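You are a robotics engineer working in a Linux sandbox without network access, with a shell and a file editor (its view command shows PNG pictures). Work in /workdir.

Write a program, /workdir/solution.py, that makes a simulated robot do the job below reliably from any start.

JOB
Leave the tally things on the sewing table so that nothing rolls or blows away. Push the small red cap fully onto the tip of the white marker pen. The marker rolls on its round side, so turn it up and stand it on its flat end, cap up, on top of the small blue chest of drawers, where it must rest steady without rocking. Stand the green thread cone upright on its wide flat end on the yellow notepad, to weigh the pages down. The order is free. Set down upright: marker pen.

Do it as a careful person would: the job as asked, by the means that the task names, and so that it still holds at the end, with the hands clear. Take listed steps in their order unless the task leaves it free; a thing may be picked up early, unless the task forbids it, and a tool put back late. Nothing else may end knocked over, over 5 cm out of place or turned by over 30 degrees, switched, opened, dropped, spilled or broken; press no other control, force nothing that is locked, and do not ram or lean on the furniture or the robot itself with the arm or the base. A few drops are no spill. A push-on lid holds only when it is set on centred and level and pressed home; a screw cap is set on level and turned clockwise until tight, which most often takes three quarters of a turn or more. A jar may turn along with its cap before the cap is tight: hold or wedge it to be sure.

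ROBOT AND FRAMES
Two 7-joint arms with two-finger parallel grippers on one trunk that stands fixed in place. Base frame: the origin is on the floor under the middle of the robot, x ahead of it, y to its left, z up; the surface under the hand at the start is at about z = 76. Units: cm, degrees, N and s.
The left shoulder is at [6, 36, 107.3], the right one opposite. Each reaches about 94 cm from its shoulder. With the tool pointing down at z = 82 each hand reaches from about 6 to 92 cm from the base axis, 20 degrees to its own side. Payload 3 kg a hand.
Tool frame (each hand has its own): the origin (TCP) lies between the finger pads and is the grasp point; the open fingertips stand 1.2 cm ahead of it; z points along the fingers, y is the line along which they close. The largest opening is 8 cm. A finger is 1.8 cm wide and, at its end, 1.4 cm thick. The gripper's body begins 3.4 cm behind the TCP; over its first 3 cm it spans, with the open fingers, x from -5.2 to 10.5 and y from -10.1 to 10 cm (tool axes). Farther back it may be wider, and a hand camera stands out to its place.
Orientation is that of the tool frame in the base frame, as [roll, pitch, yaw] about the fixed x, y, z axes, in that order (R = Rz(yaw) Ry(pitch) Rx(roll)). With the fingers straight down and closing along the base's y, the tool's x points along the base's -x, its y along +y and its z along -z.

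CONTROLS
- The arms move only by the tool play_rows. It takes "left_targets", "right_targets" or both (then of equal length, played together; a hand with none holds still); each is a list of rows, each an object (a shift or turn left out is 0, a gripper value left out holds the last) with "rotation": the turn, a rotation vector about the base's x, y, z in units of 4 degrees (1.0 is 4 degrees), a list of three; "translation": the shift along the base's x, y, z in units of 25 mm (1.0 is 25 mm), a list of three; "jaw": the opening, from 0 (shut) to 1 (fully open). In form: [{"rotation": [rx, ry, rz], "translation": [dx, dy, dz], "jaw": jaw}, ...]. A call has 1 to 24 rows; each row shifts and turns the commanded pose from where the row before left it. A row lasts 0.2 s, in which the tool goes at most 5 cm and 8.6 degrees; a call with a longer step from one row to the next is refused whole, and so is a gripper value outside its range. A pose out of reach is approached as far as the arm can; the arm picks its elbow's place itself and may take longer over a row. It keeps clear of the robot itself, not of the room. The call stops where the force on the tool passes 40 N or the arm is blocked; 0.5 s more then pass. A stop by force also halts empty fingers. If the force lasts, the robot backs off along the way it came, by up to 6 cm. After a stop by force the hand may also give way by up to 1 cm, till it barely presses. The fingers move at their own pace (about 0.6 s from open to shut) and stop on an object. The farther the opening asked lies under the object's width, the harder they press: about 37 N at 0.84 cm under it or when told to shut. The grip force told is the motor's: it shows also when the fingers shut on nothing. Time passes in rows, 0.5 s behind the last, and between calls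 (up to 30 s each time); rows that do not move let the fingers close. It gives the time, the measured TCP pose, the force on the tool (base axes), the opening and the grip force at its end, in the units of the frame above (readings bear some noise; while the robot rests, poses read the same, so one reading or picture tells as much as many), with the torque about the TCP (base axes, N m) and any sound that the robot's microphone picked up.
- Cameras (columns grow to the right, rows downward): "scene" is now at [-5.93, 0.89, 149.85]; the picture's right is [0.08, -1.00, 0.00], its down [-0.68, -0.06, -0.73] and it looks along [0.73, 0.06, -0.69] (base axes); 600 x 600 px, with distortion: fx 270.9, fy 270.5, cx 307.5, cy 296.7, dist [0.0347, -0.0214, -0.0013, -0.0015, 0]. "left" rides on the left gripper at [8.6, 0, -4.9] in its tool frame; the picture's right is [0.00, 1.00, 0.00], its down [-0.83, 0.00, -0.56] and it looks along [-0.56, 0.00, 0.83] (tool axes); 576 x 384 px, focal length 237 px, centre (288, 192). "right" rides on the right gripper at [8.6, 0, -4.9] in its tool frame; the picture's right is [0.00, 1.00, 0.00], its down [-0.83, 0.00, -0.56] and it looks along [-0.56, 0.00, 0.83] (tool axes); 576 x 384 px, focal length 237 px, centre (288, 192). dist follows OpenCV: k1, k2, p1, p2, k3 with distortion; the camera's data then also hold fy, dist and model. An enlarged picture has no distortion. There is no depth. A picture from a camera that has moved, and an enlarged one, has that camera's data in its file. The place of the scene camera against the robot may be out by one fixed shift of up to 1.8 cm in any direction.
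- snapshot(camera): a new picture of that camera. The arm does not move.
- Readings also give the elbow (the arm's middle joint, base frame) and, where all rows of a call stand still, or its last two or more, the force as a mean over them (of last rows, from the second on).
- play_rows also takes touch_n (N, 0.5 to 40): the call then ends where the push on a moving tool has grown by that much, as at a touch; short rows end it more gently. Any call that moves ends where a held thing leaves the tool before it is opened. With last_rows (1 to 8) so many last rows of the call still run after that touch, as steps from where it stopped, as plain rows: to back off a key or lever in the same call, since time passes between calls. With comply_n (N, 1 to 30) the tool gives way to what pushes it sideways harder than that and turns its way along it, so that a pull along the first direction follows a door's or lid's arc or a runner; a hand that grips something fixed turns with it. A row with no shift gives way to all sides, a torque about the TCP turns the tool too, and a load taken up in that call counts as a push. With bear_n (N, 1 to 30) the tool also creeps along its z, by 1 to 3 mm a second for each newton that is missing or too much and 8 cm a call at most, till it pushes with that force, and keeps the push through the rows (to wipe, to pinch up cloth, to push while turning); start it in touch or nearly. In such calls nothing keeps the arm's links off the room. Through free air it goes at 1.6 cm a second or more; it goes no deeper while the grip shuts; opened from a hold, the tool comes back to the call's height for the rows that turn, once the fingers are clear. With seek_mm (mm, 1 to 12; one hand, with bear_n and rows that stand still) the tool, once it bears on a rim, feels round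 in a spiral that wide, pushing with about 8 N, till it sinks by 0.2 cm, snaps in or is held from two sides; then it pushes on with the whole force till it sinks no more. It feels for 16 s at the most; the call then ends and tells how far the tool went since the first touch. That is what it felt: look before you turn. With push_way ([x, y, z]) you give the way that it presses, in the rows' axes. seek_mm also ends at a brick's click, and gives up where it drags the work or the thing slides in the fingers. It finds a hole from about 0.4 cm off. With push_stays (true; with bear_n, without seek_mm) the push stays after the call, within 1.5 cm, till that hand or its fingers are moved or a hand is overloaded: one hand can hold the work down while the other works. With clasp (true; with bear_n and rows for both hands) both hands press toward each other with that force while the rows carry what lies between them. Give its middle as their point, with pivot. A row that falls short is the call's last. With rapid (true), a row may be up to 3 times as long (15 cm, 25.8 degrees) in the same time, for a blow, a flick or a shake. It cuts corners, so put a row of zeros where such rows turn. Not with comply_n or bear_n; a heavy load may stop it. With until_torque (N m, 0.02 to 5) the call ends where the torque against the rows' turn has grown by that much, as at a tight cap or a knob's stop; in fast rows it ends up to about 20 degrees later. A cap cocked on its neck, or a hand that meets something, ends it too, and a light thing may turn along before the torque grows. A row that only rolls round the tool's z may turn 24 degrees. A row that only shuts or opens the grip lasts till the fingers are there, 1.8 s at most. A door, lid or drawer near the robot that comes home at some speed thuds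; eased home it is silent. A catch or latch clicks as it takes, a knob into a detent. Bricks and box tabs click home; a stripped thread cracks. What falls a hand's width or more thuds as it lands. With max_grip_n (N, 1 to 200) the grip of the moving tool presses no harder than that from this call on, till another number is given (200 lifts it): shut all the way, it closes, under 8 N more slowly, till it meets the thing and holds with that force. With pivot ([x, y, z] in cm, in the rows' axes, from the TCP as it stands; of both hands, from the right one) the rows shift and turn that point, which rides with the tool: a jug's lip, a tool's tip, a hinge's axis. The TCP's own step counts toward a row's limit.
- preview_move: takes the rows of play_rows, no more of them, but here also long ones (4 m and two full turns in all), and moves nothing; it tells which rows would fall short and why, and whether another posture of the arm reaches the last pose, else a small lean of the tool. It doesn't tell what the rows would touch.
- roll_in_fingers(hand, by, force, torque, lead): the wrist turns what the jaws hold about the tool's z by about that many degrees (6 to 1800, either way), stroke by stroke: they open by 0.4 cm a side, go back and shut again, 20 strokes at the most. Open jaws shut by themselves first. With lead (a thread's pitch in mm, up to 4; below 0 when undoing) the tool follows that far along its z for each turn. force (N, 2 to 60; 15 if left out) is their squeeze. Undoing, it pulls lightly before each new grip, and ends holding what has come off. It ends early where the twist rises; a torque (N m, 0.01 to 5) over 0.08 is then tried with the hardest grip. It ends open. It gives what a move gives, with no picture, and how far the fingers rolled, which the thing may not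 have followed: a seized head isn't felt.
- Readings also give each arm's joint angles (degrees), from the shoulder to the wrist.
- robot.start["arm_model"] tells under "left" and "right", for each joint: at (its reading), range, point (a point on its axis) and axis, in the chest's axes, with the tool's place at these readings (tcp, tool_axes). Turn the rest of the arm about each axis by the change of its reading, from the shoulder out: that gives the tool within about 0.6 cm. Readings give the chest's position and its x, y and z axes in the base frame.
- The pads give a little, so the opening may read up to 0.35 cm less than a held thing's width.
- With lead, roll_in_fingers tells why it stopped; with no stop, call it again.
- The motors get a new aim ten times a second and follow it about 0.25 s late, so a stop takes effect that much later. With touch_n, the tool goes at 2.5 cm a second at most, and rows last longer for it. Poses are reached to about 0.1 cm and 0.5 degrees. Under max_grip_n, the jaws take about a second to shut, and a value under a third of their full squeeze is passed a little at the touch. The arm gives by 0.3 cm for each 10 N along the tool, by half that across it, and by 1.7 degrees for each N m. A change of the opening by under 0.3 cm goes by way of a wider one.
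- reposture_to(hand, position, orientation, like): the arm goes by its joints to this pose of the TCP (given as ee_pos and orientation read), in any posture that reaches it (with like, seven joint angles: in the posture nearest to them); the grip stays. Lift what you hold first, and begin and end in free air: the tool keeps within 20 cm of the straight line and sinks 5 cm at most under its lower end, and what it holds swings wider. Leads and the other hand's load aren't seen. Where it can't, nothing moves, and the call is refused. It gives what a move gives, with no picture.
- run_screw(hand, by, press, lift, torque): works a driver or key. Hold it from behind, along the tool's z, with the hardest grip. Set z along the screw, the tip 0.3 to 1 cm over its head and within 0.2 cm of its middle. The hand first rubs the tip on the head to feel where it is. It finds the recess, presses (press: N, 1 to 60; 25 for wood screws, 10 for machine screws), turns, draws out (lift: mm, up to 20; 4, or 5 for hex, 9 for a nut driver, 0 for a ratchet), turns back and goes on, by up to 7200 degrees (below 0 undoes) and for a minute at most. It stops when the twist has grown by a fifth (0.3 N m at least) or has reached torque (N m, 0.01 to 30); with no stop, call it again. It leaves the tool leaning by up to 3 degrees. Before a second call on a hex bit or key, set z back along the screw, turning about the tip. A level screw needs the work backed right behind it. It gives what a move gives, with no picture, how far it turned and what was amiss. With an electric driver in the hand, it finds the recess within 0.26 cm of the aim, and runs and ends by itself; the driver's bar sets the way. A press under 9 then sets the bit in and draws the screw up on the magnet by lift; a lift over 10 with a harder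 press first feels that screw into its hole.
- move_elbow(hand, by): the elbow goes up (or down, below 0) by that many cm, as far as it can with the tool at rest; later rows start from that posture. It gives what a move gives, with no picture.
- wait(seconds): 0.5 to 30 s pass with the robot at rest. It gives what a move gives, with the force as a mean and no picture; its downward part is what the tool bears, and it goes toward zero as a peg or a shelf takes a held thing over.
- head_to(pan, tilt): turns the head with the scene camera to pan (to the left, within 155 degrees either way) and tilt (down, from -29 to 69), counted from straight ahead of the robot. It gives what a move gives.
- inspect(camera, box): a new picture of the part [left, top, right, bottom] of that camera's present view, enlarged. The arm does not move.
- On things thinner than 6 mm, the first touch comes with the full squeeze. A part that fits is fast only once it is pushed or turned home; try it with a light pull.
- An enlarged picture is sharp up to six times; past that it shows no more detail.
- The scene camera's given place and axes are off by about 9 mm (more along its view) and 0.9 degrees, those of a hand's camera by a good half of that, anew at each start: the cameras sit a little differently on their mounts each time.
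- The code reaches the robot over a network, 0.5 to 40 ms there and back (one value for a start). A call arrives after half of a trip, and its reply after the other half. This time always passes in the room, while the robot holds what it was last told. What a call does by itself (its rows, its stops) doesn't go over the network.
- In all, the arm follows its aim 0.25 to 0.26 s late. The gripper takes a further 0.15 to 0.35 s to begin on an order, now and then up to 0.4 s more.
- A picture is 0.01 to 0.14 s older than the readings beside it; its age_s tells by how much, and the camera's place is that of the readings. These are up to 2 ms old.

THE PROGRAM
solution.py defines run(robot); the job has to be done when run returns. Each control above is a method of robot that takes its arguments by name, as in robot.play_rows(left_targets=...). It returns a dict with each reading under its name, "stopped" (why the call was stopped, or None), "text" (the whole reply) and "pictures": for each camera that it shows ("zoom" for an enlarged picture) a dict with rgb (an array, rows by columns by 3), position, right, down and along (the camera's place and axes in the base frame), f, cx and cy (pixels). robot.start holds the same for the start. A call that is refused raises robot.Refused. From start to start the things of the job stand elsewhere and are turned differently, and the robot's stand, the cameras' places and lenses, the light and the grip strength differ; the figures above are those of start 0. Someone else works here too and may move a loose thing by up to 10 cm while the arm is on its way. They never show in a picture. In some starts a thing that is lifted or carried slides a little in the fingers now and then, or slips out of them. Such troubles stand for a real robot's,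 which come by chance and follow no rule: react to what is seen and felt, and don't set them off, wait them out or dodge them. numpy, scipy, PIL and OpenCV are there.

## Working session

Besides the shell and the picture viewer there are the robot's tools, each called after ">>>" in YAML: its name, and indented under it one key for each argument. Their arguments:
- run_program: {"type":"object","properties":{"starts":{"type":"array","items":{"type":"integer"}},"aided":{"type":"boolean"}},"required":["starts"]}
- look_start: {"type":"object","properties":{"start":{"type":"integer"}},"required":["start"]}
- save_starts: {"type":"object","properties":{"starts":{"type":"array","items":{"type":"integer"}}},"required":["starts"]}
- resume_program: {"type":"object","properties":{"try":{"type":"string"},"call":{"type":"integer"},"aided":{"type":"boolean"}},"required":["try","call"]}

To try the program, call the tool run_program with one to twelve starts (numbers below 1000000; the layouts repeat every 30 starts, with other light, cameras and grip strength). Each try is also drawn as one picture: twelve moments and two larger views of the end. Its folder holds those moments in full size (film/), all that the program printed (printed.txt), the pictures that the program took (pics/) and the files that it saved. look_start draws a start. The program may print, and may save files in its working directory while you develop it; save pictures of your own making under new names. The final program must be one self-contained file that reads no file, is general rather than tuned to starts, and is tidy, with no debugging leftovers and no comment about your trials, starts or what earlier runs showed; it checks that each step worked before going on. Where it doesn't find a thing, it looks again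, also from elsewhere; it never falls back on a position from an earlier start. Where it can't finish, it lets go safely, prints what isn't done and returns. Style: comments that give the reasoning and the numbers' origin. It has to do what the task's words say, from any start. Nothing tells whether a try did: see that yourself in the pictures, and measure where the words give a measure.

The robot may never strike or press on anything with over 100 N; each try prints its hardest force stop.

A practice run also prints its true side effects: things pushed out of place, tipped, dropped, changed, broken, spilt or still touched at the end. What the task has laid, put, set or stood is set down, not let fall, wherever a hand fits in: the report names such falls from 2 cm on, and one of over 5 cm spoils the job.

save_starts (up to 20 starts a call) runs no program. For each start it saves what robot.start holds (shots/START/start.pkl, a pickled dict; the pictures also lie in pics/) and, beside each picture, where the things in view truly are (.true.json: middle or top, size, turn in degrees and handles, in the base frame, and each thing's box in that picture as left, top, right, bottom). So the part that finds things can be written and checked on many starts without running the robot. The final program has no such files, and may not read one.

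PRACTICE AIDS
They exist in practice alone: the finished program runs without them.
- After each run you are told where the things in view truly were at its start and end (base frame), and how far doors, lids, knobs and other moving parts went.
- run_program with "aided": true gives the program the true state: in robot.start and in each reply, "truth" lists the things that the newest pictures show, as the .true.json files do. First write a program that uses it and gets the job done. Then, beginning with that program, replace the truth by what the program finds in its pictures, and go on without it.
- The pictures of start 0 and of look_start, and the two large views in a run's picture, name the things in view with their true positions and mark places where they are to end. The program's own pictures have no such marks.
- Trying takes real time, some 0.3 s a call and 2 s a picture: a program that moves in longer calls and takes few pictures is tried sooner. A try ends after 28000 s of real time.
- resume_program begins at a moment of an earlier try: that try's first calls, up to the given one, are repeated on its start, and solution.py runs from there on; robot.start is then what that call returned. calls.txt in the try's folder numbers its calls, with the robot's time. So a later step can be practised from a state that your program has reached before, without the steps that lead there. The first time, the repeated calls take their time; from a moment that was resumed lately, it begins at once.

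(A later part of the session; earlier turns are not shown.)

```bash
cd /workdir; sed -n 381,800p src/d_job.py
```

```text
                    raise Trouble(f"the fingers touched something on their way to the {shape.name}")
            arm.grip(0)
            if not (GRIPS[shape].fits(arm.opening) if stages else arm.opening > 1):
                raise Trouble(f"the fingers shut to {arm.opening:.1f} cm, which is not the {shape.name}'s width")
        except Trouble:
            arm.grip(opening)
            arm.play([hover], cm=1.0)
            raise
        arm.load, arm.hold = shape, settled(np.linalg.inv(arm.pose) @ self.scene.remove(shape))
        return arm

    def lift(self, arm):
        """Raise the load to the height at which it is carried, and see how it sits."""
        for _ in range(4):
            points = np.vstack(arm.load.parts(arm.pose @ arm.hold))
            lack = self.scene.floor(points.mean(0)) + GRIPS[arm.load].lift - points[:, 2].min()
            if lack < 0.7:
                return
            with suppress(Slid):
                arm.go([shifted(arm.aim, UP * lack)], cm=1.0)
            self.check_hold(arm)

    def bring(self, arm, spots, height):
        """Carry the load to that height over the best of the spots; returns the spot."""
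        for _ in range(4):
            stances = self.places(arm, arm.aim, arm.reading("joint angles"), arm.load, arm.hold, spots)[0][:8]
            if not len(stances):
                break
            try:
                chosen = stances[arm.travel([shifted(stance, UP * height) for stance in stances])]
                return moved(tool_pose(chosen), arm.hold[:3, 3])
            except Slid:
                self.check_hold(arm)
                self.lift(arm)
        raise Trouble(f"the {arm.name} hand cannot bring the {arm.load.name} to its place")

    def set_down(self, arm, spots):
        """Stand the load upright on one of the spots that spots() names, let go and draw back."""
        shape = arm.load
        for _ in range(5):
            foot = self.bring(arm, spots(), GRIPS[shape].lift)
            self.check_hold(arm)
            self.look(arm)
            if min(np.linalg.norm(foot - other) for other, _ in spots()) > 1.5:     # the place has been moved
                continue
            try:
                arm.go([upright(arm.hold, foot + UP * 2.0, arm.aim[3])], cm=0.7, degrees=3)
                if not arm.play([upright(arm.hold, foot - UP * 1.2, arm.aim[3])], cm=0.15, touch_n=2):
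                    raise Trouble(f"the {shape.name} met no surface where it was to stand")
                return self.let_go(arm, foot)
            except Slid:
                self.check_hold(arm)
                self.lift(arm)
        raise Trouble(f"the {shape.name} did not come to stand on its place")

    def let_go(self, arm, foot):
        """Release a load that stands on the point foot, draw back and see that it stays standing."""
        shape = arm.load
        self.scene.things[shape] = pose(foot)
        arm.load = arm.hold = None
        # Loosened first, the fingers still hem it in while it settles on its foot.
        arm.grip(arm.opening + 0.6)
        arm.grip(GRIPS[shape].opening)
        arm.go([drawn_back(arm.aim, HOVER)], cm=1.0)
        self.look(arm)
        if not self.focus(arm, shape) or not stands(self.scene.things[shape]):
            raise Trouble(f"the {shape.name} does not stand where it was set down")

    def give_up_load(self, arm):
        """Lower whatever is between the fingers until it bears on something, let go and rise."""
        arm.grip(0)     # fingers that have just lost a thing take a moment to meet
        drop = arm.aim[2] - self.scene.floor(arm.aim[:3]) - 1.5
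        if arm.opening > 0.5 and drop > 0 and arm.reading("mean force")[2] < 0.8:      # more, and it bears already
            with suppress(Trouble):
                arm.play([shifted(arm.aim, -UP * drop)], cm=0.15, touch_n=2)
        self.scene.last_seen[arm.load] = pose((*arm.aim[:2], self.scene.floor(arm.aim[:3])))
        arm.load = arm.hold = None
        arm.grip(min(arm.opening + 2.8, 8))
        arm.go([shifted(arm.aim, UP * np.clip(CLEAR_Z - arm.aim[2], 4, 12))], cm=0.5, touch_n=4)
        self.look(arm)

    # Capping

    def line_up(self, arm):
        """Hold the cap over the pen, and measure both in one picture, so that camera errors cancel."""
        for _ in range(4):
            if not stands(self.need(PEN)):
                raise Trouble("the pen is no longer standing")
            top = self.bring(arm, [(self.neck_top(), 0)], 3.0)
            # A tilted hand looks down along the cap, which then hides the neck: it is held just so far
            # beyond the pen that the lines of sight past its clip clear the neck, 2.5 to 5.5 cm under it.
            x, _, z = (tool_pose(upright(arm.hold, np.zeros(3), 0)) @ arm.mount)[:3, 3]
            hidden_from = min(x - (1.3 + x) * (z + below) / max(z - rim, 0.1)
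                              for rim in (0, CAP_HEIGHT) for below in (2.5, 5.5))
            beyond = moved(pose((0, 0, 0), "Z", arm.aim[3]), (max(0.6 - hidden_from, 0), 0, 0))
            with suppress(Slid):
                arm.travel([shifted(arm.aim, beyond)])
            self.look(arm)
            if PEN in self.scene.things:
                picture = arm.close_up(np.vstack([framing(PEN, self.scene.things[PEN], 0.5),
                                                  framing(CAP, arm.pose @ arm.hold, 0.5)]))
                self.check_hold(arm, picture)
                if self.focus(arm, PEN, picture) and np.linalg.norm(self.neck_top() - top) < 1.0:
                    return
        raise Trouble("the cap could not be lined up with the pen")

    def slip_on(self, arm):
        """Get the cap's mouth 1 cm down over the neck; returns whether it went.

        The bore is only some 0.3 mm wider than the neck. If a straight try lands on the neck, the
        cap is leaned, its low rim is hooked round the neck, and it is straightened as it sinks.
        """
        top, heading = self.neck_top(), arm.aim[3]

        def at(rise, aside=0.0, lean=0.0):
            stance = upright(arm.hold, np.zeros(3), heading) + (0, 0, 0, 0, 0, lean)
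            mouth = top + moved(pose((0, 0, 0), "Z", heading), (aside, 0, rise))
            return shifted(stance, mouth - moved(tool_pose(stance), arm.hold[:3, 3]))

        def feel(*stances):
            return arm.play(stances, cm=0.15, degrees=3, touch_n=3)

        def mouth_height():
            return moved(arm.pose, arm.hold[:3, 3])[2] - top[2]

        arm.go([at(3.0), at(1.6)], cm=0.7)
        if not feel(at(-1.0)):
            return True
        if mouth_height() < 0.55:    # higher up it stands on the nib, too far off for the hook
            top[2] += mouth_height()
            ways = np.array([[at(0.55), at(0.5, 0.25 * side, HOOK_LEAN * side)] for side in (1, -1)])
            costs = arm.cost(ways, arm.reading("joint angles"), arm.opening, self.scene.obstacles(skip=(PEN,)))[0]
            side = (1, -1)[np.argmin(costs)]
            lean = HOOK_LEAN * side
            arm.go([at(0.55)])
            if np.isfinite(costs.min()):
                feel(at(0.5, 0.25 * side, lean), at(0.1, 0.25 * side, lean), at(0, -0.3 * side, lean),
                     at(-0.25, -0.3 * side), at(-1.0))
            if mouth_height() < -0.8:
                return True
        arm.go([shifted(arm.aim, UP * 0.6), at(1.6), at(3.0)], cm=0.5, degrees=4)
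        return False

    def press_home(self, arm):
        """Push the cap down, with the table bearing the pen; returns whether it is heard or seen to be home."""
        for force in (22, 30):
            reply = self.link.call("play_rows", **{arm.name + "_targets": [{}] * 24}, bear_n=force, push_way=[0, 0, -1])
            arm.aim = arm.stance
            if "snap" in reply["text"]:
                return True
        self.check_hold(arm)
        if moved(arm.pose, arm.hold[:3, 3])[2] < self.scene.things[PEN][2, 3] + BARREL_TOP + 0.1:
            return True
        arm.go([shifted(arm.aim, UP * 5.5)], cm=0.5)
        return False

    def cap_pen(self):
        """Cap the standing pen and carry it by its cap on to the chest."""
        arm = self.take(CAP, lambda: [([(self.neck_top(), 0)], 0), (self.spots_on(CHEST), BARREL_TOP)])
        self.lift(arm)
        for _ in range(3):      # after that a fresh grip has the better chance
            self.line_up(arm)
            if self.slip_on(arm) and self.press_home(arm):
                break
        else:
            raise Trouble("the cap would not go home on the pen")
        foot = self.scene.remove(PEN)[:3, 3]
        self.loose = [CHEST, CONE, PAD, CAPPED]
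        arm.load, arm.hold = CAPPED, arm.hold @ pose(-UP * BARREL_TOP)
        if arm.aim[2] - foot[2] > CAPPED.height - 1:    # the cap has slid and is barely held: take it anew
            self.let_go(arm, foot)
        else:
            self.lift(arm)
            self.set_down(arm, lambda: self.spots_on(CHEST))

    # The two errands

    def stands_on(self, shape, base):
        matrix = self.need(shape)
        self.need(base)
        return (stands(matrix) and self.scene.over(base, matrix[:3, 3], 3.5)
                and abs(matrix[2, 3] - TABLE_Z - base.height) < 1)

    def transfer(self, shape, spots):
        arm = self.take(shape, lambda: [(spots(), 0)])
        self.lift(arm)
        self.set_down(arm, spots)

    def stand_on_table(self, shape, at_least=0.0):
        near = moved(self.need(shape), shape.middle)
        self.transfer(shape, lambda: self.free_spots(shape, near, at_least))

    def lay_anew(self, shape):
        """Take a lying thing in any grip and lay it in a free place, where it can be turned up."""
        near = moved(self.need(shape), shape.middle)
        arm = self.take(shape)
        arm.go([shifted(arm.aim, UP * 2.5)], cm=1.0)
        goals, costs = [], []
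        for (foot, cost), heading in product(self.free_spots(shape, near, at_least=8.0), HEADINGS):
            goal = np.r_[arm.aim[:3], heading, arm.aim[4:]]
            there = tool_pose(goal) @ arm.hold
            goals.append(shifted(goal, (foot - moved(there, UP * shape.height / 2)) * (1, 1, 0)))
            # Its top should point at the robot, but some 35 degrees aside, or the wrist would be straight.
            costs.append(cost + abs(abs(heading_of(-there[:3, 2] @ self.scene.table[:3, :3])) - 35) / 3)
        goals = np.reshape(goals, (-1, 6))
        costs += self.reach(arm, arm.aim, arm.reading("joint angles"), goals, shape, 8.0, TABLE_Z)[0]
        order = np.argsort(costs)[:min(np.isfinite(costs).sum(), 12)]
        for index in order:     # how well it could be turned up from each of the likeliest places
            self.scene.things[shape] = there = tool_pose(shifted(goals[index], -UP * 2.5)) @ arm.hold
            onward = [(self.free_spots(shape, moved(there, shape.middle)), 0)]
            costs[index] += min(self.plan(arm, shape, GRIPS[shape].opening, onward)[1], 200)
            self.scene.remove(shape)
        arm.travel(goals[order[np.argsort(costs[order])]])
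        self.give_up_load(arm)

    def make_way(self, shape):
        """What cannot go in one move may go in two or three; and cap and pen may hem each other in."""
        lies = not stands(self.need(shape))
        if lies or shape is not CAP:
            with suppress(Awkward):
                return self.stand_on_table(shape, at_least=8.0)
        if lies:
            with suppress(Awkward):
                return self.lay_anew(shape)
        if shape in (CAP, PEN):
            self.stand_on_table(PEN if shape is CAP else CAP, at_least=8.0)

    def cone_step(self):
        """Do the next thing for the cone; returns True if nothing was left to do."""
        if self.stands_on(CONE, PAD):
            return True
        self.transfer(CONE, lambda: self.spots_on(PAD))
        return False

    def marker_step(self):
        """Do the next thing for the marker; returns True if nothing was left to do."""
        if CAPPED in self.loose:
            if self.stands_on(CAPPED, CHEST):
                return True
            self.transfer(CAPPED, lambda: self.spots_on(CHEST))
        else:
            self.need(CAP)
            self.need(CHEST)
            if stands(self.need(PEN)):
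                self.cap_pen()
            else:
                self.stand_on_table(PEN)
        return False

    def recover(self):
        """After trouble: stand what is still held on the table, or else let it go gently."""
        for arm in self.arms:
            shape = arm.load
            if shape:
                with suppress(Trouble):
                    self.check_hold(arm)
                    self.set_down(arm, lambda: self.free_spots(shape, arm.aim[:3]))
            if arm.load:
                with suppress(Trouble):
                    self.give_up_load(arm)

    def park(self, arm):
        """Take a hand back to a little over where it began, if there is a free way."""
        if np.linalg.norm((arm.aim - arm.home)[:2]) > 1:
            with suppress(Trouble):
                arm.travel([shifted(arm.home, UP * rise) for rise in (3, 8, 14)], 8.0)
                self.look(arm)

    def attempt(self, step):
        """Repeat an errand's step until nothing is left to do; returns whether that was reached."""
        setbacks, awkward = Counter(), None
        for _ in range(16):
            try:
                if awkward:
                    self.make_way(awkward)
                elif step():
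                    return True
                awkward = None
            except Trouble as trouble:
                print(f"Setback: {trouble}.")
                self.recover()
                setbacks[str(trouble)] += 1
                if isinstance(trouble, Missing) or setbacks[str(trouble)] > 3:
                    break
                awkward = trouble.shape if isinstance(trouble, Awkward) and not awkward else None
        return False

    def run(self):
        """Do the job; returns what is not done."""
        self.survey()
        errands = [(self.cone_step, "the cone does not stand on the notepad"),
                   (self.marker_step, "the marker does not stand capped on the chest")]
        # The standing marker is easily upset, so it comes last. But where the cone is far from both
        # hands, one arm must reach round the thread stand for it, and is badly posed for fine work after.
        if all(np.linalg.norm((self.need(CONE)[:3, 3] - arm.home[:3])[:2]) > 40 for arm in self.arms):
            errands.reverse()
        for _ in range(2):      # the second round sees to what was undone in the meantime
            undone = []
            for step, text in errands:
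                if not self.attempt(step):
                    undone.append(text)
                for arm in self.arms:
                    self.park(arm)
        return undone


def run(robot):
    try:
        undone = Job(robot).run()
    except Trouble as trouble:
        undone = [str(trouble), "neither the cone nor the marker has been put away"]
    print("Not done: " + "; ".join(undone) + "." if undone else "Done.")
```

```bash
cd /workdir; cat src/b_see.py
```

```text
# ------------------------------------------------------------------------------------ seeing

# The hand camera on the tool as built: columns are the picture's right, down and line of view.
CAMERA_MOUNT = np.array([[0, -0.8265, -0.563, 8.6], [1, 0, 0, 0], [0, -0.563, 0.8265, -4.9], [0, 0, 0, 1]])
# Corners of the dark face that a finger pad turns to the camera; y counts from the gripping face.
PAD_FACE = np.array([[0.94, 0.89, 1.02], [0.7, 0.02, 1.18], [0.94, 0, -0.52], [1.0, 0.91, -0.55]])
FINGER_PARTS = [block((-1.0, 1.0), (-0.03, 1.45), (-1.0, 1.25)),
                np.vstack([block((-1.0, 1.05), (0, 1.5), (-0.6,)), block((-1.1, 1.1), (0.2, 3.0), (-3.6,))])]
HAND_FRONT = block((-2.2, 2.2), (-10, 10), (-4.4, -3.4))      # shows at the foot of the picture


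def finger_points(points, opening):
    """The same points on both fingers, in the tool frame."""
    return [(points + (0, opening / 2, 0)) * (1, side, 1) for side in (1, -1)]


def calibrate_mount(picture, opening):
    """Find where a hand camera really sits (up to 1.3 cm off) from the two pads in its picture."""
    grey = np.log(cv2.GaussianBlur(picture["rgb"].astype(np.float32).mean(2), (0, 0), 0.8) + 8)
    slopes = [cv2.Sobel(grey, cv2.CV_32F, 1 - k, k) / 8 for k in (0, 1)]

    def pixels(seen):
        return seen[..., :2] / seen[..., 2:] * picture["f"] + (picture["cx"], picture["cy"])

    points, normals = [], []
    for face in finger_points(PAD_FACE, opening):
        corners = pixels(local(CAMERA_MOUNT, face))
        for i in range(4):
            normal = (corners[i] - corners[i - 1])[::-1] * (1, -1)
            normal *= np.sign(normal @ (corners[i] - corners.mean(0))) / np.linalg.norm(normal)
            points.append(np.linspace(face[i - 1], face[i], 12)[1:-1])
            normals.append(np.tile(normal, (10, 1)))
    points, normals = local(CAMERA_MOUNT, np.vstack(points)), np.vstack(normals)

    def contrast(seen):
        # The face is darker than all around it; tanh keeps one strong edge from deciding alone.
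        at = np.moveaxis(pixels(seen)[..., ::-1] - 0.5, -1, 0)
        rise = sum(map_coordinates(slopes[k], at, order=1) * normals[:, k] for k in (0, 1))
        return np.tanh(rise / 0.12).mean(-1)

    across = np.arange(-1.2, 1.21, 0.06)
    shifts = np.stack(np.meshgrid(across, across, np.arange(-1.68, 1.7, 0.12)), -1).reshape(-1, 3)
    first = np.r_[shifts[contrast(points - shifts[:, None]).argmax()], 0]
    simplex = first + np.vstack([np.zeros(4), np.diag([0.05, 0.05, 0.05, 0.5])])
    result = minimize(lambda x: -contrast(local(pose(x[:3], "Z", x[3]), points)), first, method="Nelder-Mead",
                      options={"initial_simplex": simplex, "xatol": 2e-3, "fatol": 1e-4})
    return CAMERA_MOUNT @ pose(result.x[:3], "Z", result.x[3])


def white_gains(picture):
    """Gains that take out a camera's colour cast: most of what is bright here is grey or white."""
    pixels = picture["rgb"][::4, ::4].reshape(-1, 3).astype(np.float32)
    top, low = pixels.max(1), pixels.min(1)
    grey = pixels[(top < 245) & (low > 70) & (low > 0.7 * top)]
    return np.median(grey[:, 1:2] / grey, 0) if len(grey) > 50 else np.ones(3, np.float32)


class View:
    """A picture with its camera's pose, and the fingers and held thing that stand in its way."""

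    def __init__(self, picture, camera, gains, hand=(), load=None):
        self.camera, self.hand, self.load = camera, list(hand), load or {}
        self.f, self.centre = picture["f"], np.array([picture["cx"], picture["cy"]])
        rgb = picture["rgb"]
        if picture.get("dist") is not None:
            lens = np.array([[self.f, 0, self.centre[0]], [0, self.f, self.centre[1]], [0, 0, 1]])
            rgb = cv2.undistort(rgb, lens, np.array(picture["dist"], float))
        # Overexposed white has lost its cast, so the gains must not give it the opposite one.
        balanced = np.minimum(rgb * gains, 255 * gains.min())
        self.image = cv2.GaussianBlur(balanced.astype(np.float32), (0, 0), 0.8)
        self.size = np.array(rgb.shape[1::-1])
        self.masks = {}

    def project(self, points):
        seen = local(self.camera, points)
        return seen[..., :2] / np.maximum(seen[..., 2:], 0.5) * self.f + self.centre

    def depth(self, point):
        return local(self.camera, point)[..., 2]

    def hit(self, pixels, height):
        """Where the rays through pixels meet a level plane (far away, if they never do)."""
        flat = (np.asarray(pixels, float) - self.centre) / self.f
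        rays = np.concatenate([flat, np.ones_like(flat[..., :1])], -1) @ self.camera[:3, :3].T
        return self.camera[:3, 3] + rays * (height - self.camera[2, 3]) / np.minimum(rays[..., 2:], -1e-3)

    def paint(self, parts):
        canvas = np.zeros(self.size[::-1], np.uint8)
        for part in parts:
            if self.depth(part).max() > 1:
                hull = cv2.convexHull(np.clip(self.project(part) - 0.5, -2e4, 2e4).astype(np.float32))
                cv2.fillConvexPoly(canvas, np.round(hull * 16).astype(np.int32), 1, shift=4)
        return canvas > 0

    def mask(self, colour):
        """Pixels of a colour. Shares of the brightness are used, so that shade does not matter."""
        if colour not in self.masks:
            r, g, b = np.moveaxis(self.image, -1, 0)
            if colour == "red":
                strength = r - np.maximum(g, b)
                gate = strength > np.maximum(0.25 * r, 12)
            elif colour == "green":
                strength = g - np.maximum(r, b)
                gate = strength > 0.13 * g + 1.8       # under the hand the cone is all but black
            elif colour == "yellow":
                strength = np.minimum(r, g) - b
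                gate = (strength > 0.14 * g) & (g > 0.88 * r) & (g > 70)
            else:   # slate: its green lies half way from red to blue, that of the blue crate near red
                strength = b - r
                gate = (strength > 8 + 0.035 * b) & (g - r > 0.3 * strength) & (g - r < 0.75 * strength)
            # A blurred edge lies where the colour has fallen to half of what it is just inside.
            inside = cv2.dilate(np.where(gate, strength, 0), np.ones((5, 5)))
            self.masks[colour] = (inside > 0) & (strength > 0.5 * inside)
        return self.masks[colour]

    def outside(self, parts, pixels):
        """Signed distance in pixels from the joint outline of convex parts."""
        distances = []
        for part in parts:
            hull = cv2.convexHull(self.project(part).astype(np.float32))[:, 0].astype(float)
            normals = (np.roll(hull, -1, 0) - hull)[:, ::-1] * (1, -1)
            normals /= np.maximum(np.linalg.norm(normals, axis=1, keepdims=True), 1e-9)
            distances.append((pixels @ normals.T - (normals * hull).sum(1)).max(1))
        return np.min(distances, 0)


# What other things may do to a pixel, as bits: show the same colour there, or stand in front.
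ALIKE, HIDDEN = 1, 2


def outline(mask, cover):
    """Points (column, row, veiled) on the edge of a mask, leaving out those of other things of its colour.

    A veiled point may be where something in front begins: the thing reaches at least that far.
    """
    alike, hidden = (cv2.dilate(cover & bit, np.ones((5, 5))) > 0 for bit in (ALIKE, HIDDEN))
    rows, columns = np.nonzero((mask[1:] != mask[:-1]) & ~alike[1:])
    level = np.c_[columns + 0.5, rows + 1.0, hidden[rows, columns]]
    rows, columns = np.nonzero((mask[:, 1:] != mask[:, :-1]) & ~alike[:, 1:])
    return np.vstack([level, np.c_[columns + 1.0, rows + 0.5, hidden[rows, columns]]])


def fit(view, shape, points, pose_of, first, spread, slack=0.5):
    """Move a model until its outline runs through the points; returns its pose.

    pose_of turns parameters into a pose, and spread is how far each is expected from first.
    The tolerance narrows from slack times the thing's width, so that edges of other things drop
    out. Points inside the outline count less, as glare and unknown things in front make such edges.
    """
    def distances(x):
        matrix = pose_of(x)
        beyond = view.outside([moved(matrix, part) for part in shape.coloured], points[:, :2])
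        # The colour also ends where pale faces and plain parts begin.
        for part in shape.pale_faces(matrix, view.camera[:3, 3]) + [moved(matrix, part) for part in shape.plain]:
            rim = -view.outside([part], points[:, :2])
            beyond = np.where(np.abs(rim) < np.abs(beyond), rim, beyond)
        return np.where(points[:, 2], np.maximum(beyond, 0), beyond)

    x, spread = np.array(first, float), np.array(spread, float)
    width = np.ptp(view.project(moved(pose_of(x), np.vstack(shape.coloured))), axis=0).min()
    points = points[::len(points) // 200 + 1]
    for tolerance in np.geomspace(max(slack * width, 3), max(0.015 * width, 1.5), 12) if len(points) >= 10 else ():
        now = distances(x)
        slopes = np.array([distances(x + step) - now for step in np.diag(spread * 0.004)]).T / 0.004
        # Neighbouring points err together, so all of them count as some 60 separate ones.
        weights = np.where(now < 0, 0.6, 1) / (1 + (now / tolerance) ** 2) ** 2 * 60 / len(points) / tolerance ** 2
        stiffness = slopes.T @ (weights[:, None] * slopes) + np.eye(len(x))
        x -= spread * np.linalg.solve(stiffness, slopes.T @ (weights * now) + (x - first) / spread)
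    return pose_of(x)


def misfit(view, shape, matrix, cover, spill_counts=True):
    """Share of a thing's area, at this pose, on which picture and model disagree; infinite if unseen.

    They disagree where the colour leaves gaps in the model, and where it spills over its outline.
    """
    parts = [moved(matrix, part) for part in shape.coloured]
    if view.depth(parts[0]).min() < 1:
        return np.inf
    camera, heights = local(matrix, view.camera[:3, 3])[2], shape.coloured[0][:, 2]
    in_front = [part for part in shape.plain
                if (camera < heights.min() if part[:, 2].mean() < heights.min() else camera > heights.max())]
    drawn, mask = view.paint(parts), view.mask(shape.colour)
    model = drawn & (cover & HIDDEN == 0) & ~view.paint([moved(matrix, part) for part in in_front])
    whole = cv2.contourArea(cv2.convexHull(view.project(parts[0]).astype(np.float32)))
    if model.sum() < max(0.3 * whole, 8):
        return np.inf
    labels = cv2.connectedComponents(mask.astype(np.uint8))[1]
    spill = np.isin(labels, np.unique(labels[model & mask])) & ~drawn & (cover & ALIKE == 0)
    gaps = model & ~mask
    # Pale faces leave holes in the colour, and glare may do so anywhere on the smooth chest.
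    pale = view.paint(shape.pale_faces(matrix, view.camera[:3, 3]))
    excused = np.where(pale, 0.9, 0.5 * (shape is CHEST))[gaps].sum()
    # What is half hidden is easier to match wrongly.
    doubt = 0.2 * max(1 - (model & (cover == 0)).sum() / whole, 0)
    return (spill_counts * spill.sum() + gaps.sum() - excused) / model.sum() + doubt


def wrong_end(view, matrix):
    """Whether the cap's end that faces the camera belies a pose. Its outline is much the same either way round."""
    eye = local(matrix, view.camera[:3, 3]) - CAP.middle
    if abs(eye[2]) - CAP_HEIGHT / 2 < 0.15 * np.linalg.norm(eye):       # neither end shows
        return False
    mouth = eye[2] < 0
    rings = [view.project(moved(matrix, lathe((0 if mouth else CAP_HEIGHT, radius)))) for radius in (0.2, 0.72)]
    middle, rim = (np.median(map_coordinates(view.image[..., 0], ring.T[::-1] - 0.5, order=1)) for ring in rings)
    return mouth != (middle < 0.88 * rim)       # the bore is a third darker than its rim, the top is even


def best(results):
    """The (misfit, pose) with the least misfit."""
    return min(results, key=lambda result: result[0], default=(np.inf, None))


def find_table(views):
    """The pose of the middle of the table's front edge, from its bright rim against the floor."""
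    points, inward, weights = [], [], []
    for view in views:
        grey = cv2.GaussianBlur(view.image.min(2), (0, 0), 1.0)
        level = (np.log(grey + 10) * 45).astype(np.uint8)
        rows, columns = np.nonzero(cv2.Canny(level, 40, 70) & (cv2.dilate(grey, np.ones((7, 7))) > 95))
        along = np.dstack([cv2.Sobel(grey, cv2.CV_32F, 0, 1), -cv2.Sobel(grey, cv2.CV_32F, 1, 0)])[rows, columns]
        pixels = np.c_[columns, rows] + 0.5
        at = view.hit(pixels, TABLE_Z)[:, :2]
        along = view.hit(pixels + along / (np.hypot(*along.T)[:, None] + 1e-6), TABLE_Z)[:, :2] - at
        near = np.hypot(*at.T) < 140
        points.append(at[near])
        inward.append((along[:, ::-1] * (1, -1) / (np.hypot(*along.T)[:, None] + 1e-9))[near])
        # The scene camera's place is known three times worse than that of a hand's.
        weights.append(np.full(near.sum(), 1.0 if view.hand else 0.3))
    points, inward, weights = np.vstack(points), np.vstack(inward), np.concatenate(weights)

    def vote(offsets, chosen, low, high):
        edges = np.arange(low, high, 0.5)
        counts = np.histogram(offsets[chosen], edges, weights=weights[chosen])[0]
        votes = np.convolve(counts, [0.5, 1, 1, 1, 0.5], "same")
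        return votes.max(), edges[votes.argmax()] + 0.25

    results = []
    for yaw in np.arange(-120, 120, 0.5):
        axes = pose((0, 0, 0), "Z", yaw)[:2, :2]
        (x, y), (to_x, to_y) = (points @ axes).T, (inward @ axes).T
        front_votes, front = vote(x, to_x > 0.97, 25, 85)
        side_votes, middle = vote(y + np.sign(to_y) * TABLE_HALF_WIDTH, (np.abs(to_y) > 0.97) & (x > front), -30, 30)
        results.append((np.sqrt(front_votes * side_votes), yaw, front, middle))
    votes, yaw, front, middle = max(results)
    # Both a front and a side edge must have shown over some 40 pixels.
    return pose((0, 0, TABLE_Z), "Z", yaw) @ pose((front, middle, 0)) if votes > 40 else None


def stands(matrix):
    return matrix[2, 2] > 0.9


class Scene:
    """What is known of the table and of where the loose things are."""

    def __init__(self, table):
        self.table = table
        self.things = {}
        self.last_seen = {}     # where a thing that has gone from sight may still be

    def forget(self, shape):
        self.last_seen[shape] = self.things.pop(shape)

    def remove(self, shape):
        """Take a thing off the table's plan; returns the pose it had."""
        self.last_seen.pop(shape, None)
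        return self.things.pop(shape)

    def from_edge(self, points):
        """How far in from the nearest edge of the table points lie."""
        x, y, _ = np.moveaxis(local(self.table, points), -1, 0)
        return np.minimum(x, TABLE_HALF_WIDTH - np.abs(y))

    def on_table(self, point):
        """Whether a point lies in the part of the table that is searched, give or take 3 cm."""
        return self.from_edge(point) > -3 and local(self.table, point)[0] < WORK_DEPTH

    def over(self, base, point, margin=0.0):
        """Whether a point lies over the chest or the pad, that far in from its edge."""
        return base in self.things and bool(
            (np.abs(local(self.things[base], point)[:2]) < np.array(base.prisms[0].half[:2]) - margin).all())

    def bases(self, point):
        """Those of chest and pad that lie under a point."""
        return [base for base in (CHEST, PAD) if self.over(base, point) and point[2] > TABLE_Z + base.height - 0.5]

    def floor(self, point):
        """Height of the surface that something at this point rests on."""
        return TABLE_Z + max((base.height for base in self.bases(point)), default=0)

    def obstacles(self, skip=()):
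        things = {**self.last_seen, **self.things}
        return [(self.table, FITTINGS)] + [(things[shape], shape.prisms) for shape in things if shape not in skip]

    def room(self, points, skip):
        """The distance from points to the nearest obstacle."""
        return np.min([prism.distance(local(matrix, points))
                       for matrix, prisms in self.obstacles(skip) for prism in prisms], 0)

    def lookalikes(self, shape):
        """Corner points of the things outside the job that have this thing's colour."""
        parts = [moved(self.table, prism.corners()) for prism in RED_FITTINGS]
        parts += [moved(self.things[PAD], end) for end in BINDING if PAD in self.things]
        return parts if shape.colour == "red" else []

    def cover(self, view, shape, point):
        """What the known things do to each pixel, for a thing at this point."""
        solids = [moved(self.table, prism.corners()) for prism in FITTINGS]
        alike = self.lookalikes(shape)
        # The camera looks in between the fingers, so they hide nothing of a slim thing that they hold.
        hiding = view.hand[:1] if shape in view.load and shape is not CONE else list(view.hand)
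        for other, matrix in {**self.things, **view.load}.items():
            if other not in (shape, PAD) and not self.over(other, point):
                (hiding if other in view.load else solids).extend(other.parts(matrix))
                if other.colour == shape.colour:
                    alike += [surroundings(part, matrix, 0.2) for part in other.coloured]
        eye = view.camera[:3, 3]
        hiding += [solid for solid in solids if shape not in view.load and
                   (shape is PAD or np.hypot(*(solid.mean(0) - eye)[:2]) < np.hypot(*(point - eye)[:2]))]
        return (ALIKE * view.paint(alike) + HIDDEN * view.paint(hiding)).astype(np.uint8)

    def agreement(self, view, shape):
        """The misfit of a thing at the place where it is thought to be, and the part of it due to gaps."""
        if shape not in self.things:
            return np.inf, np.inf
        matrix = self.things[shape]
        cover = self.cover(view, shape, moved(matrix, shape.middle))
        return misfit(view, shape, matrix, cover), misfit(view, shape, matrix, cover, spill_counts=False)

    def patches(self, view, shape):
        """Where patches of the right colour and size lie, as (point, height of the surface under it)."""
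        held = [part for other, matrix in view.load.items() for part in other.parts(matrix)]
        mask = view.mask(shape.colour) & ~view.paint(held + self.lookalikes(shape))
        _, _, stats, centres = cv2.connectedComponentsWithStats(mask.astype(np.uint8))
        size = np.ptp(shape.coloured[0], axis=0)
        broadside = size.prod() / size.min()
        rises = [shape.middle[2]] + ([shape.lying[0]] if shape.lying else [])
        found = []
        for area, centre in zip(stats[1:, cv2.CC_STAT_AREA], centres[1:] + 0.5):
            for floor in (TABLE_Z, TABLE_Z + PAD.height, TABLE_Z + CHEST.height) if shape.lying else (TABLE_Z,):
                points = [view.hit(centre, floor + rise) for rise in rises]
                # Seen end on or half hidden it is much smaller, and the chest shows up to three faces.
                points = [point for point in points if self.on_table(point)
                          and (not shape.lying or self.floor(point) == floor)
                          and area >= 8 and 0.12 < area * (view.depth(point) / view.f) ** 2 / broadside < 2.5]
                found += [(point, floor) for point in points[:1]]
        return found

    def match(self, view, shape, point, floor):
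        """The best (misfit, pose) for a thing that rests on the floor given and shows at this point."""
        cover = self.cover(view, shape, point)
        reach = 1.3 * np.ptp(shape.coloured[0], axis=0).max() * view.f / view.depth(point)
        points = outline(view.mask(shape.colour), cover)
        points = points[np.linalg.norm(points[:, :2] - view.project(point), axis=1) < reach]
        # A guess is (lying, heading, spin, slack, handicap, how far over the thing's middle the point is).
        guesses = [(False, 0, spin, 0.5, 0.01, 0) for spin in shape.spins]
        if shape is CHEST:      # seen from the front, only its top shows the colour
            guesses += [(False, 0, spin, 0.2, 0.01, shape.middle[2]) for spin in shape.spins]
        if shape.lying:
            guesses += [(True, heading, spin, 0.5, 0.01, 0) for heading in range(0, 360, 60) for spin in shape.spins]
        if shape in self.things:
            # The known pose wins a tie: a clip before or behind the cap does not show in its outline.
            known = self.things[shape]
            if stands(known):
                guesses.append((False, 0, heading_of(known[:3, 0]), 0.15, 0, 0))
            else:
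                guesses.append((True, heading_of(known[:3, 2]), heading_of(known[2, :2] * (-1, 1)), 0.15, 0, 0))
        results = []
        for lying, heading, spin, slack, handicap, above in guesses if len(points) >= 10 else ():
            rise, lean = shape.lying if lying else (0, 0)
            height = floor + rise + shape.middle[2] * np.cos(np.radians(lean))
            at = view.hit(view.project(point), height + above)

            def pose_of(x):
                return pose((x[0], x[1], height), "ZYZ", x[2], lean, x[3]) @ pose(-shape.middle)

            if height < view.camera[2, 3] - 1:
                spread = (5, 5, 40 if lying else 1e-3, 40)
                matrix = fit(view, shape, points, pose_of, (*at[:2], heading, spin), spread, slack)
                if self.on_table(moved(matrix, shape.middle)):
                    if lying:   # from afar a thing can look the same lying and standing; standing is the safer guess
                        handicap += 0.002 * view.depth(at) + 0.06 * (shape is CAP and wrong_end(view, matrix))
                    results.append((misfit(view, shape, matrix, cover) + handicap, matrix))
        return best(results)

    def match_held(self, view, shape, tool, hold):
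        """The best (misfit, hold) for a thing in the fingers that was last seen at this hold.

        Flat pads let a thing slide down along them and turn about the line of the grip, but hardly
        otherwise; it may also have been pushed aside as they shut. Such a change is believed only
        where it explains the picture clearly better.
        """
        cover = self.cover(view, shape, moved(tool @ hold, shape.middle))
        points = outline(view.mask(shape.colour), cover)
        down = -UP @ tool[:3, :3] * (1, 0, 1)

        def result(slide, turn, spread, slack):
            def pose_of(x):
                return tool @ pose(x[:3], "YXZ", *x[3:6]) @ hold @ pose((0, 0, 0), "Z", x[6])

            first = (*(slide * down), turn, 0, 0, 0)
            near = view.outside([surroundings(np.vstack(shape.coloured), pose_of(first), 1.0)], points[:, :2]) < 0
            matrix = fit(view, shape, points[near], pose_of, first, spread, slack)
            return misfit(view, shape, matrix, cover), np.linalg.inv(tool) @ matrix

        error, kept = result(0, 0, (0.15, 0.1, 0.15, 0.7, 0.5, 0.5, 15), 0.15)
        slips = [result(slide, turn, (1, 0.1, 1, 15, 0.5, 0.5, 15), 0.4)
                 for slide in (0, 1, 2.5) for turn in (0, -20, 20) if error > 0.04]
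        slips.append(result(0, 0, (0.6, 0.1, 0.6, 0.7, 0.5, 0.5, 15), 0.3))
        if shape is CONE:       # so thick a thing may also stay askew between the pads
            slips.append(result(0, 0, (0.6, 0.3, 0.6, 5, 8, 8, 15), 0.3))
        return best([(error, kept)] + [(1.2 * more + 0.03, slipped) for more, slipped in slips])
```

```bash
cd /workdir; cat src/z_dev.py; cat ed.py; cat lg.sh; cat tr.py; cat t_drop3.py; cat t_plan.py; ./lg.sh 032 80 200 | tail -70
```

```text
# ======================= DEV HOOKS
import pickle, time, traceback
np.set_printoptions(precision=2, suppress=True, linewidth=200)
_N = {PEN: 'marker pen', CAP: 'marker cap', CHEST: 'small parts chest', CONE: 'green thread cone', PAD: 'tally pad', CAPPED: 'marker pen'}
_LOG = []; _T = {}; _S = {'depth': 0, 'n': 0, 'link': None}
_F = []; _print = print
def dprint(*a): _F.append(' '.join(map(str, a)))
_P = set()
def print(*a, **k):
    dprint('>>', *a)
    if a not in _P: _P.add(a); _print(*a, **k)
_H = {}
def _slips(n, name, r):
    for arm in _S.get('arms', []):
        if not arm.load or name != 'play_rows' or arm.opening > 7:
            if not arm.load: _H.pop(arm.name, None)
            continue
        t = _T.get(_N[arm.load])
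        if not t or t.get('when') != r.get('time'): continue
        now = (arm.load, local(arm.pose, t['centre']))
        old = _H.get(arm.name)
        if old and old[0] is now[0] and np.linalg.norm(old[1] - now[1]) > 0.3:
            dprint(f"      #{n} SLIP {arm.load.name} by {now[1] - old[1]} z {t['centre']} tilt {t['tilt']} open {arm.opening} F {arm.reading('grip_force')} t={r['time']}")
        _H[arm.name] = now
def _moves(n, r):
    for t in r.get('truth') or []:
        old = _T.get(t['name'])
        held = [_N[a.load] for a in _S.get('arms', []) if a.load] + ['marker cap'] * any(a.load is CAPPED for a in _S.get('arms', []))
        if old and t['name'] in _N.values() and t['name'] not in held and np.linalg.norm(np.subtract(old['centre'], t['centre'])) > 1:
            dprint(f"      #{n} MOVED {t['name']} {old['centre']} {old.get('yaw')} -> {t['centre']} {t.get('yaw')} tilt {t.get('tilt')} t={r.get('time')}")
_init = Job.__init__
def _jinit(self, robot): _init(self, robot); _S['arms'] = self.arms
Job.__init__ = _jinit
_call = Link.call
def _tcall(self, name, **k):
    r = _call(self, name, **k); _S['n'] += 1; _S['link'] = self
    _moves(_S['n'], r)
    for t in r.get('truth') or []: _T[t['name']] = dict(t, when=r.get('time'))
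    _slips(_S['n'], name, r)
    _LOG.append((name, k, r))
    if r.get('stopped') or 'heard' in r['text'] or 'out of reach' in r['text']:
        dprint('      #%d' % _S['n'], 'STOP', r.get('stopped'), [l for l in r['text'].split('\n') if 'heard' in l or 'out of reach' in l])
    return r
Link.call = _tcall
def _err(shape, M):
    t = _T.get(_N[shape])
    if M is None or t is None: return 'n/a'
    c = moved(M, UP * (6.1 if shape is CAPPED else shape.height / 2) + (np.array([.17, 0, 0]) if shape is CAP else 0))
    return f"err {c - t['centre']} tilt {np.degrees(np.arccos(np.clip(M[2,2],-1,1))):.1f}/{t['tilt']} at {t['centre']}"
def _wrap(cls, name, after=None):
    f = getattr(cls, name)
    def g(self, *a, **k):
        t0 = time.process_time(); _S['depth'] += 1
        try: r = f(self, *a, **k)
        finally: _S['depth'] -= 1
        dprint('  ' * _S['depth'] + f"#{_S['n']} {name} {time.process_time() - t0:.1f}s", after(self, r, *a, **k) if after else '')
        return r
    setattr(cls, name, g)
def _hold(arm):
    H = arm.hold; a = H[:3, 2]; s = -H[:3, 3] @ a
    return f"along {s:.2f} off {moved(H, UP * s)} ang {np.degrees(np.arctan2(a[0], -a[2])):.1f} {np.degrees(np.arcsin(a[1])):.1f} clipy {H[1,0]:.2f} open {arm.opening}"
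_wrap(Job, 'look', lambda s, r, arm, view=None: arm.name + ' ' + ' | '.join(f"{sh.name[:5]} {_err(sh, M).split(' tilt')[0]}{'' if stands(M) else 'L'}" for sh, M in s.scene.things.items()))
_wrap(Job, 'focus', lambda s, r, arm, shape, p=None: f"{shape.name} {r} {_err(shape, s.scene.things.get(shape))}")
_wrap(Job, 'check_hold', lambda s, r, arm, p=None: f"{arm.load.name} {_hold(arm)} {_err(arm.load, arm.pose @ arm.hold)}")
_wrap(Job, 'plan', lambda s, r, arm, shape, o, st: f"{arm.name} {shape.name} {[tuple(np.round(g[[3,5]]).astype(int).tolist()) for g in r[0]]} {r[1]:.0f}")
_wrap(Job, 'slip_on', lambda s, r, arm: f"{r} pen {_T.get('marker pen',{}).get('centre')} {_T.get('marker pen',{}).get('tilt')} cap {_T.get('marker cap',{}).get('centre')}")
_wrap(Arm, 'travel', lambda s, r, *a: f"{s.name} #{r} {s.aim} q {np.round(s.reading('joint angles')).astype(int)} t={s.link.readings['time']}")
for _n in ('take', 'set_down', 'press_home', 'peer', 'recover', 'give_up_load', 'lay_anew', 'make_way'): _wrap(Job, _n)
_run = run
def run(robot):
    for t in robot.start.get('truth') or []: _T[t['name']] = t
    try: _run(robot)
    except Exception: traceback.print_exc(file=__import__('sys').stdout)
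    finally:
        pickle.dump((robot.start, _LOG), open('log.pkl', 'wb')); open('dev.txt', 'w').write('\n'.join(_F) + '\n')
        _print('\n'.join([l.strip()[:110] for l in _F if 'SLIP' in l or 'MOVED' in l][:4]))
A,B,C,D,Z='src/a_head.py','src/b_see.py','src/c_move.py','src/d_job.py','src/z_dev.py'
def sub(f,a,b):
    s=open(f).read(); assert s.count(a)==1,(f,s.count(a),a); open(f,'w').write(s.replace(a,b))
def between(f,a,b,new):
    s=open(f).read(); i=s.index(a); j=s.index(b,i) if b else len(s); open(f,'w').write(s[:i]+new+s[j:])
#!/bin/bash
# lg.sh RUN START : condensed log
f=$(ls -d runs/$(printf %03d $1)_start$2)
( [ -f $f/dev.txt ] && cat $f/dev.txt || cat $f/printed.txt ) | grep -v 'binding strip' | grep -v '^  File\|^    [a-z~^]\|^ *[~^]' | sed 's/the force on the tool changed by as much as was asked; the commanded pose now lies on the row.s line, as far along as the tool got/TOUCH/; s/ err//g; s/  */ /g; s/ 0\. \]/]/g' | cut -c1-${3:-200}
"""tr.py RUN START a b : readings and truth per call"""
import sys,pickle,numpy as np
np.set_printoptions(precision=2,suppress=True,linewidth=200)
st,log=pickle.load(open('runs/%03d_start%s/log.pkl'%(int(sys.argv[1]),sys.argv[2]),'rb'))
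a,b=int(sys.argv[3]),int(sys.argv[4]); h=sys.argv[5]; names=sys.argv[6:]
for i in range(a,min(b,len(log))+1):
    n,k,r=log[i-1]
    if 'time' not in r: print(i,n,[(t['name'],t['centre'],t['tilt']) for nm in names for t in r.get('truth') or [] if nm in t['name']]); continue
    T={t['name']:t for t in r.get('truth') or []}
    rows=k.get(h+'_targets')
    print(i,n,len(rows) if rows else '',r['time'],r[h+'_ee_pos'],r[h+'_orientation'],'F',r[h+'_force'],'o',r[h+'_opening'],r[h+'_grip_force'],[l for l in r['text'].split('\n') if 'heard' in l or 'stopped' in l or 'left the' in l],[(x,t['centre'],t['tilt']) for nm in names for x,t in T.items() if nm in x])
"""whole recovery from a dropped thing, with the kinematic stand-in"""
from t_plan import *
import t_plan,collections,io,contextlib
seed=int(sys.argv[1]); rng=np.random.default_rng(seed+100); out=collections.defaultdict(list)
exec(open('t_drop.py').read().split('out=collections.defaultdict(list)\n')[1].split('for s in range')[0])
def give(self,arm):
    M=arm.pose@arm.hold; M[2,3]-=min(p[:,2].min() for p in arm.load.parts(M))-76
    self.scene.things[arm.load]=M; arm.load=arm.hold=None; arm.link.readings[arm.name+'_opening']=4.5
    arm.go([shifted(arm.aim,UP*np.clip(CLEAR_Z-arm.aim[2],4,12))]); OUT.append('LAID')
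Job.give_up_load=give
Scene.forget=lambda s,sh:None
_lg=Job.let_go
for s in range(seed%2,30,2):
  for kind in sys.argv[2:]:
    j=setup(s); th=j.scene.things; c0=th[CAP][:3,3]; mid=moved(th[PEN],PEN.middle); spot=j.free_spots(PEN,mid)[0][0]; step=j.marker_step
    if kind!='cone': th[CONE]=pose(j.spots_on(PAD)[0][0])
    if kind=='pen': sh=PEN; th[PEN]=lay(j,PEN,moved(th[PEN],UP*6),spot,4)
    if kind=='cap': sh=CAP; th[PEN]=pose(spot); th[CAP]=lay(j,CAP,c0,spot,4)
    if kind=='capped': sh=CAPPED; del th[PEN],th[CAP]; th[CAPPED]=lay(j,CAPPED,spot,th[CHEST][:3,3],5); j.loose=[CHEST,CONE,PAD,CAPPED]
    if kind=='cone': sh=CONE; th[CONE]=lay(j,CONE,th[CONE][:3,3],th[PAD][:3,3],4); step=j.cone_step
    M0=th[sh].copy(); p=moved(th[sh],UP*sh.height/2); gap=CHEST.prisms[0].distance(local(th[CHEST],p))
    OUT.clear(); f=io.StringIO()
    with contextlib.redirect_stdout(f): ok=j.attempt(step)
    n=OUT.count('LAID')
    out[kind].append(('ok'+'L'*n) if ok else f"[{s}:FAIL{'L'*n}(gap{gap:.0f},{np.round(local(j.scene.table,p)).astype(int).tolist()},h{heading_of(M0[:3,2]):.0f}) {f.getvalue().strip().splitlines()[-1][9:50]}]")

    print(kind,s,out[kind][-1],flush=True)
"""Planner test with true poses and a kinematic stand-in for the robot."""
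from rp import *
import json,time
np.set_printoptions(precision=0,suppress=True,linewidth=200)
m=load(); globals().update({k:v for k,v in m.__dict__.items() if not k.startswith('__')})
N={'marker pen':PEN,'marker cap':CAP,'small parts chest':CHEST,'green thread cone':CONE,'tally pad':PAD}
class Rb:
    Refused=KeyError
def setup(s):
    d=pickle.load(open(f'shots/{s}/start.pkl','rb')); r=Rb(); r.start=d; j=Job(r)
    th={}
    for c in('left','right','scene'):
        for t in json.load(open(f'shots/{s}/pics/000_{c}.true.json'))['things']: th[t['name']]=t
    yaw=45 if s==14 else 0
    T=pose(np.array(th['marker cap']['centre'])*[1,1,0]+[0,0,76],'Z',yaw)@pose((-6,-19.8,0))
    j.scene=Scene(T)
    for a,o in zip(j.arms,j.arms[::-1]): a.scene,a.other=j.scene,o
    for n,sh in N.items():
        t=th[n]; M=(pose(t['centre'],'ZY',t['yaw']+90,90) if sh is PEN else pose(t['centre'],'Z',t['yaw']+90*(sh is CAP)))@pose(-UP*sh.height/2)
        if sh is CAP: M=M@pose((-.2,0,0))
        j.scene.things[sh]=M
    return j
OUT=[]
def play(self,stances,opening=None,cm=3.,degrees=7.,**o):
    steps=subdivide(np.vstack([self.aim,stances]),2,6)
    if self.load and len(stances)==4 and np.linalg.norm((steps[-1]-self.aim)[:2])>5 and self.load is not CONE: OUT.append('~'+'/'.join('%.0f,%.0f'%(self.scene.from_edge(p[:3]),p[2]-76) for p in np.array(stances)[[0,1,3]]))
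    q,miss,_=self.chain.follow(self.reading('joint angles')[None],steps[None])
    self.aim=steps[-1]; T=tool_pose(self.aim); R=self.link.readings
    R[self.name+'_joint angles']=q[0,-1]; R[self.name+'_ee_pos']=T[:3,3]; R[self.name+'_orientation']=Rotation.from_matrix(T[:3,:3]).as_euler('xyz',degrees=True)
    if opening is not None: R[self.name+'_opening']=opening
    if miss.max()>.5: OUT.append('MISS%.1f'%miss.max())
    if o.get('touch_n')==2:
        self.aim=shifted(self.aim,UP*1.2); R[self.name+'_ee_pos']=self.aim[:3]; return 'touch'
def grip(self,o,**k): self.link.readings[self.name+'_opening']=o or self.width
Job.survey=lambda s:None
Arm.play=play; Arm.grip=grip
Job.look=lambda *a:None; Job.check_hold=lambda *a:None; Job.press_home=lambda s,arm:arm.go([shifted(arm.aim,-UP*1.5)]) or True; Arm.close_up=lambda *a:None
def focus(self,arm,shape,p=None): arm.width=GRIPS[shape].width; return True
Job.focus=focus
_t=Arm.travel
def travel(self,goals,opening=None):
    a=self.aim; p=None
    i=_t(self,goals,opening)
    c=self.cost(self.aim[None,None].repeat(2,1),self.reading('joint angles'),self.opening,self.scene.obstacles(),self.load and (self.load,self.hold))[0][0]
    if np.abs(a-self.aim)[:2].max()>1 or abs(a[2]-self.aim[2])<.1: OUT.append(f"{self.name[0]}{'#%d'%i if i else ''}{self.aim[[0,1,3,5]].round().astype(int).tolist()}c{c:.0f}".replace(' ',''))
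    return i
Arm.travel=travel
if __name__=='__main__':
  for s in map(int,sys.argv[1:]) if len(sys.argv)>1 else range(30):
    j=setup(s); OUT.clear(); t0=time.time()
    try:
        OUT.append(str(j.run()))
    except Trouble as e: OUT.append('TROUBLE '+str(e))
    print(s,' '.join(OUT),'%.0fs'%(time.time()-t0),flush=True)ls: cannot access 'runs/026_start80': No such file or directory
cat: /printed.txt: No such file or directory
```

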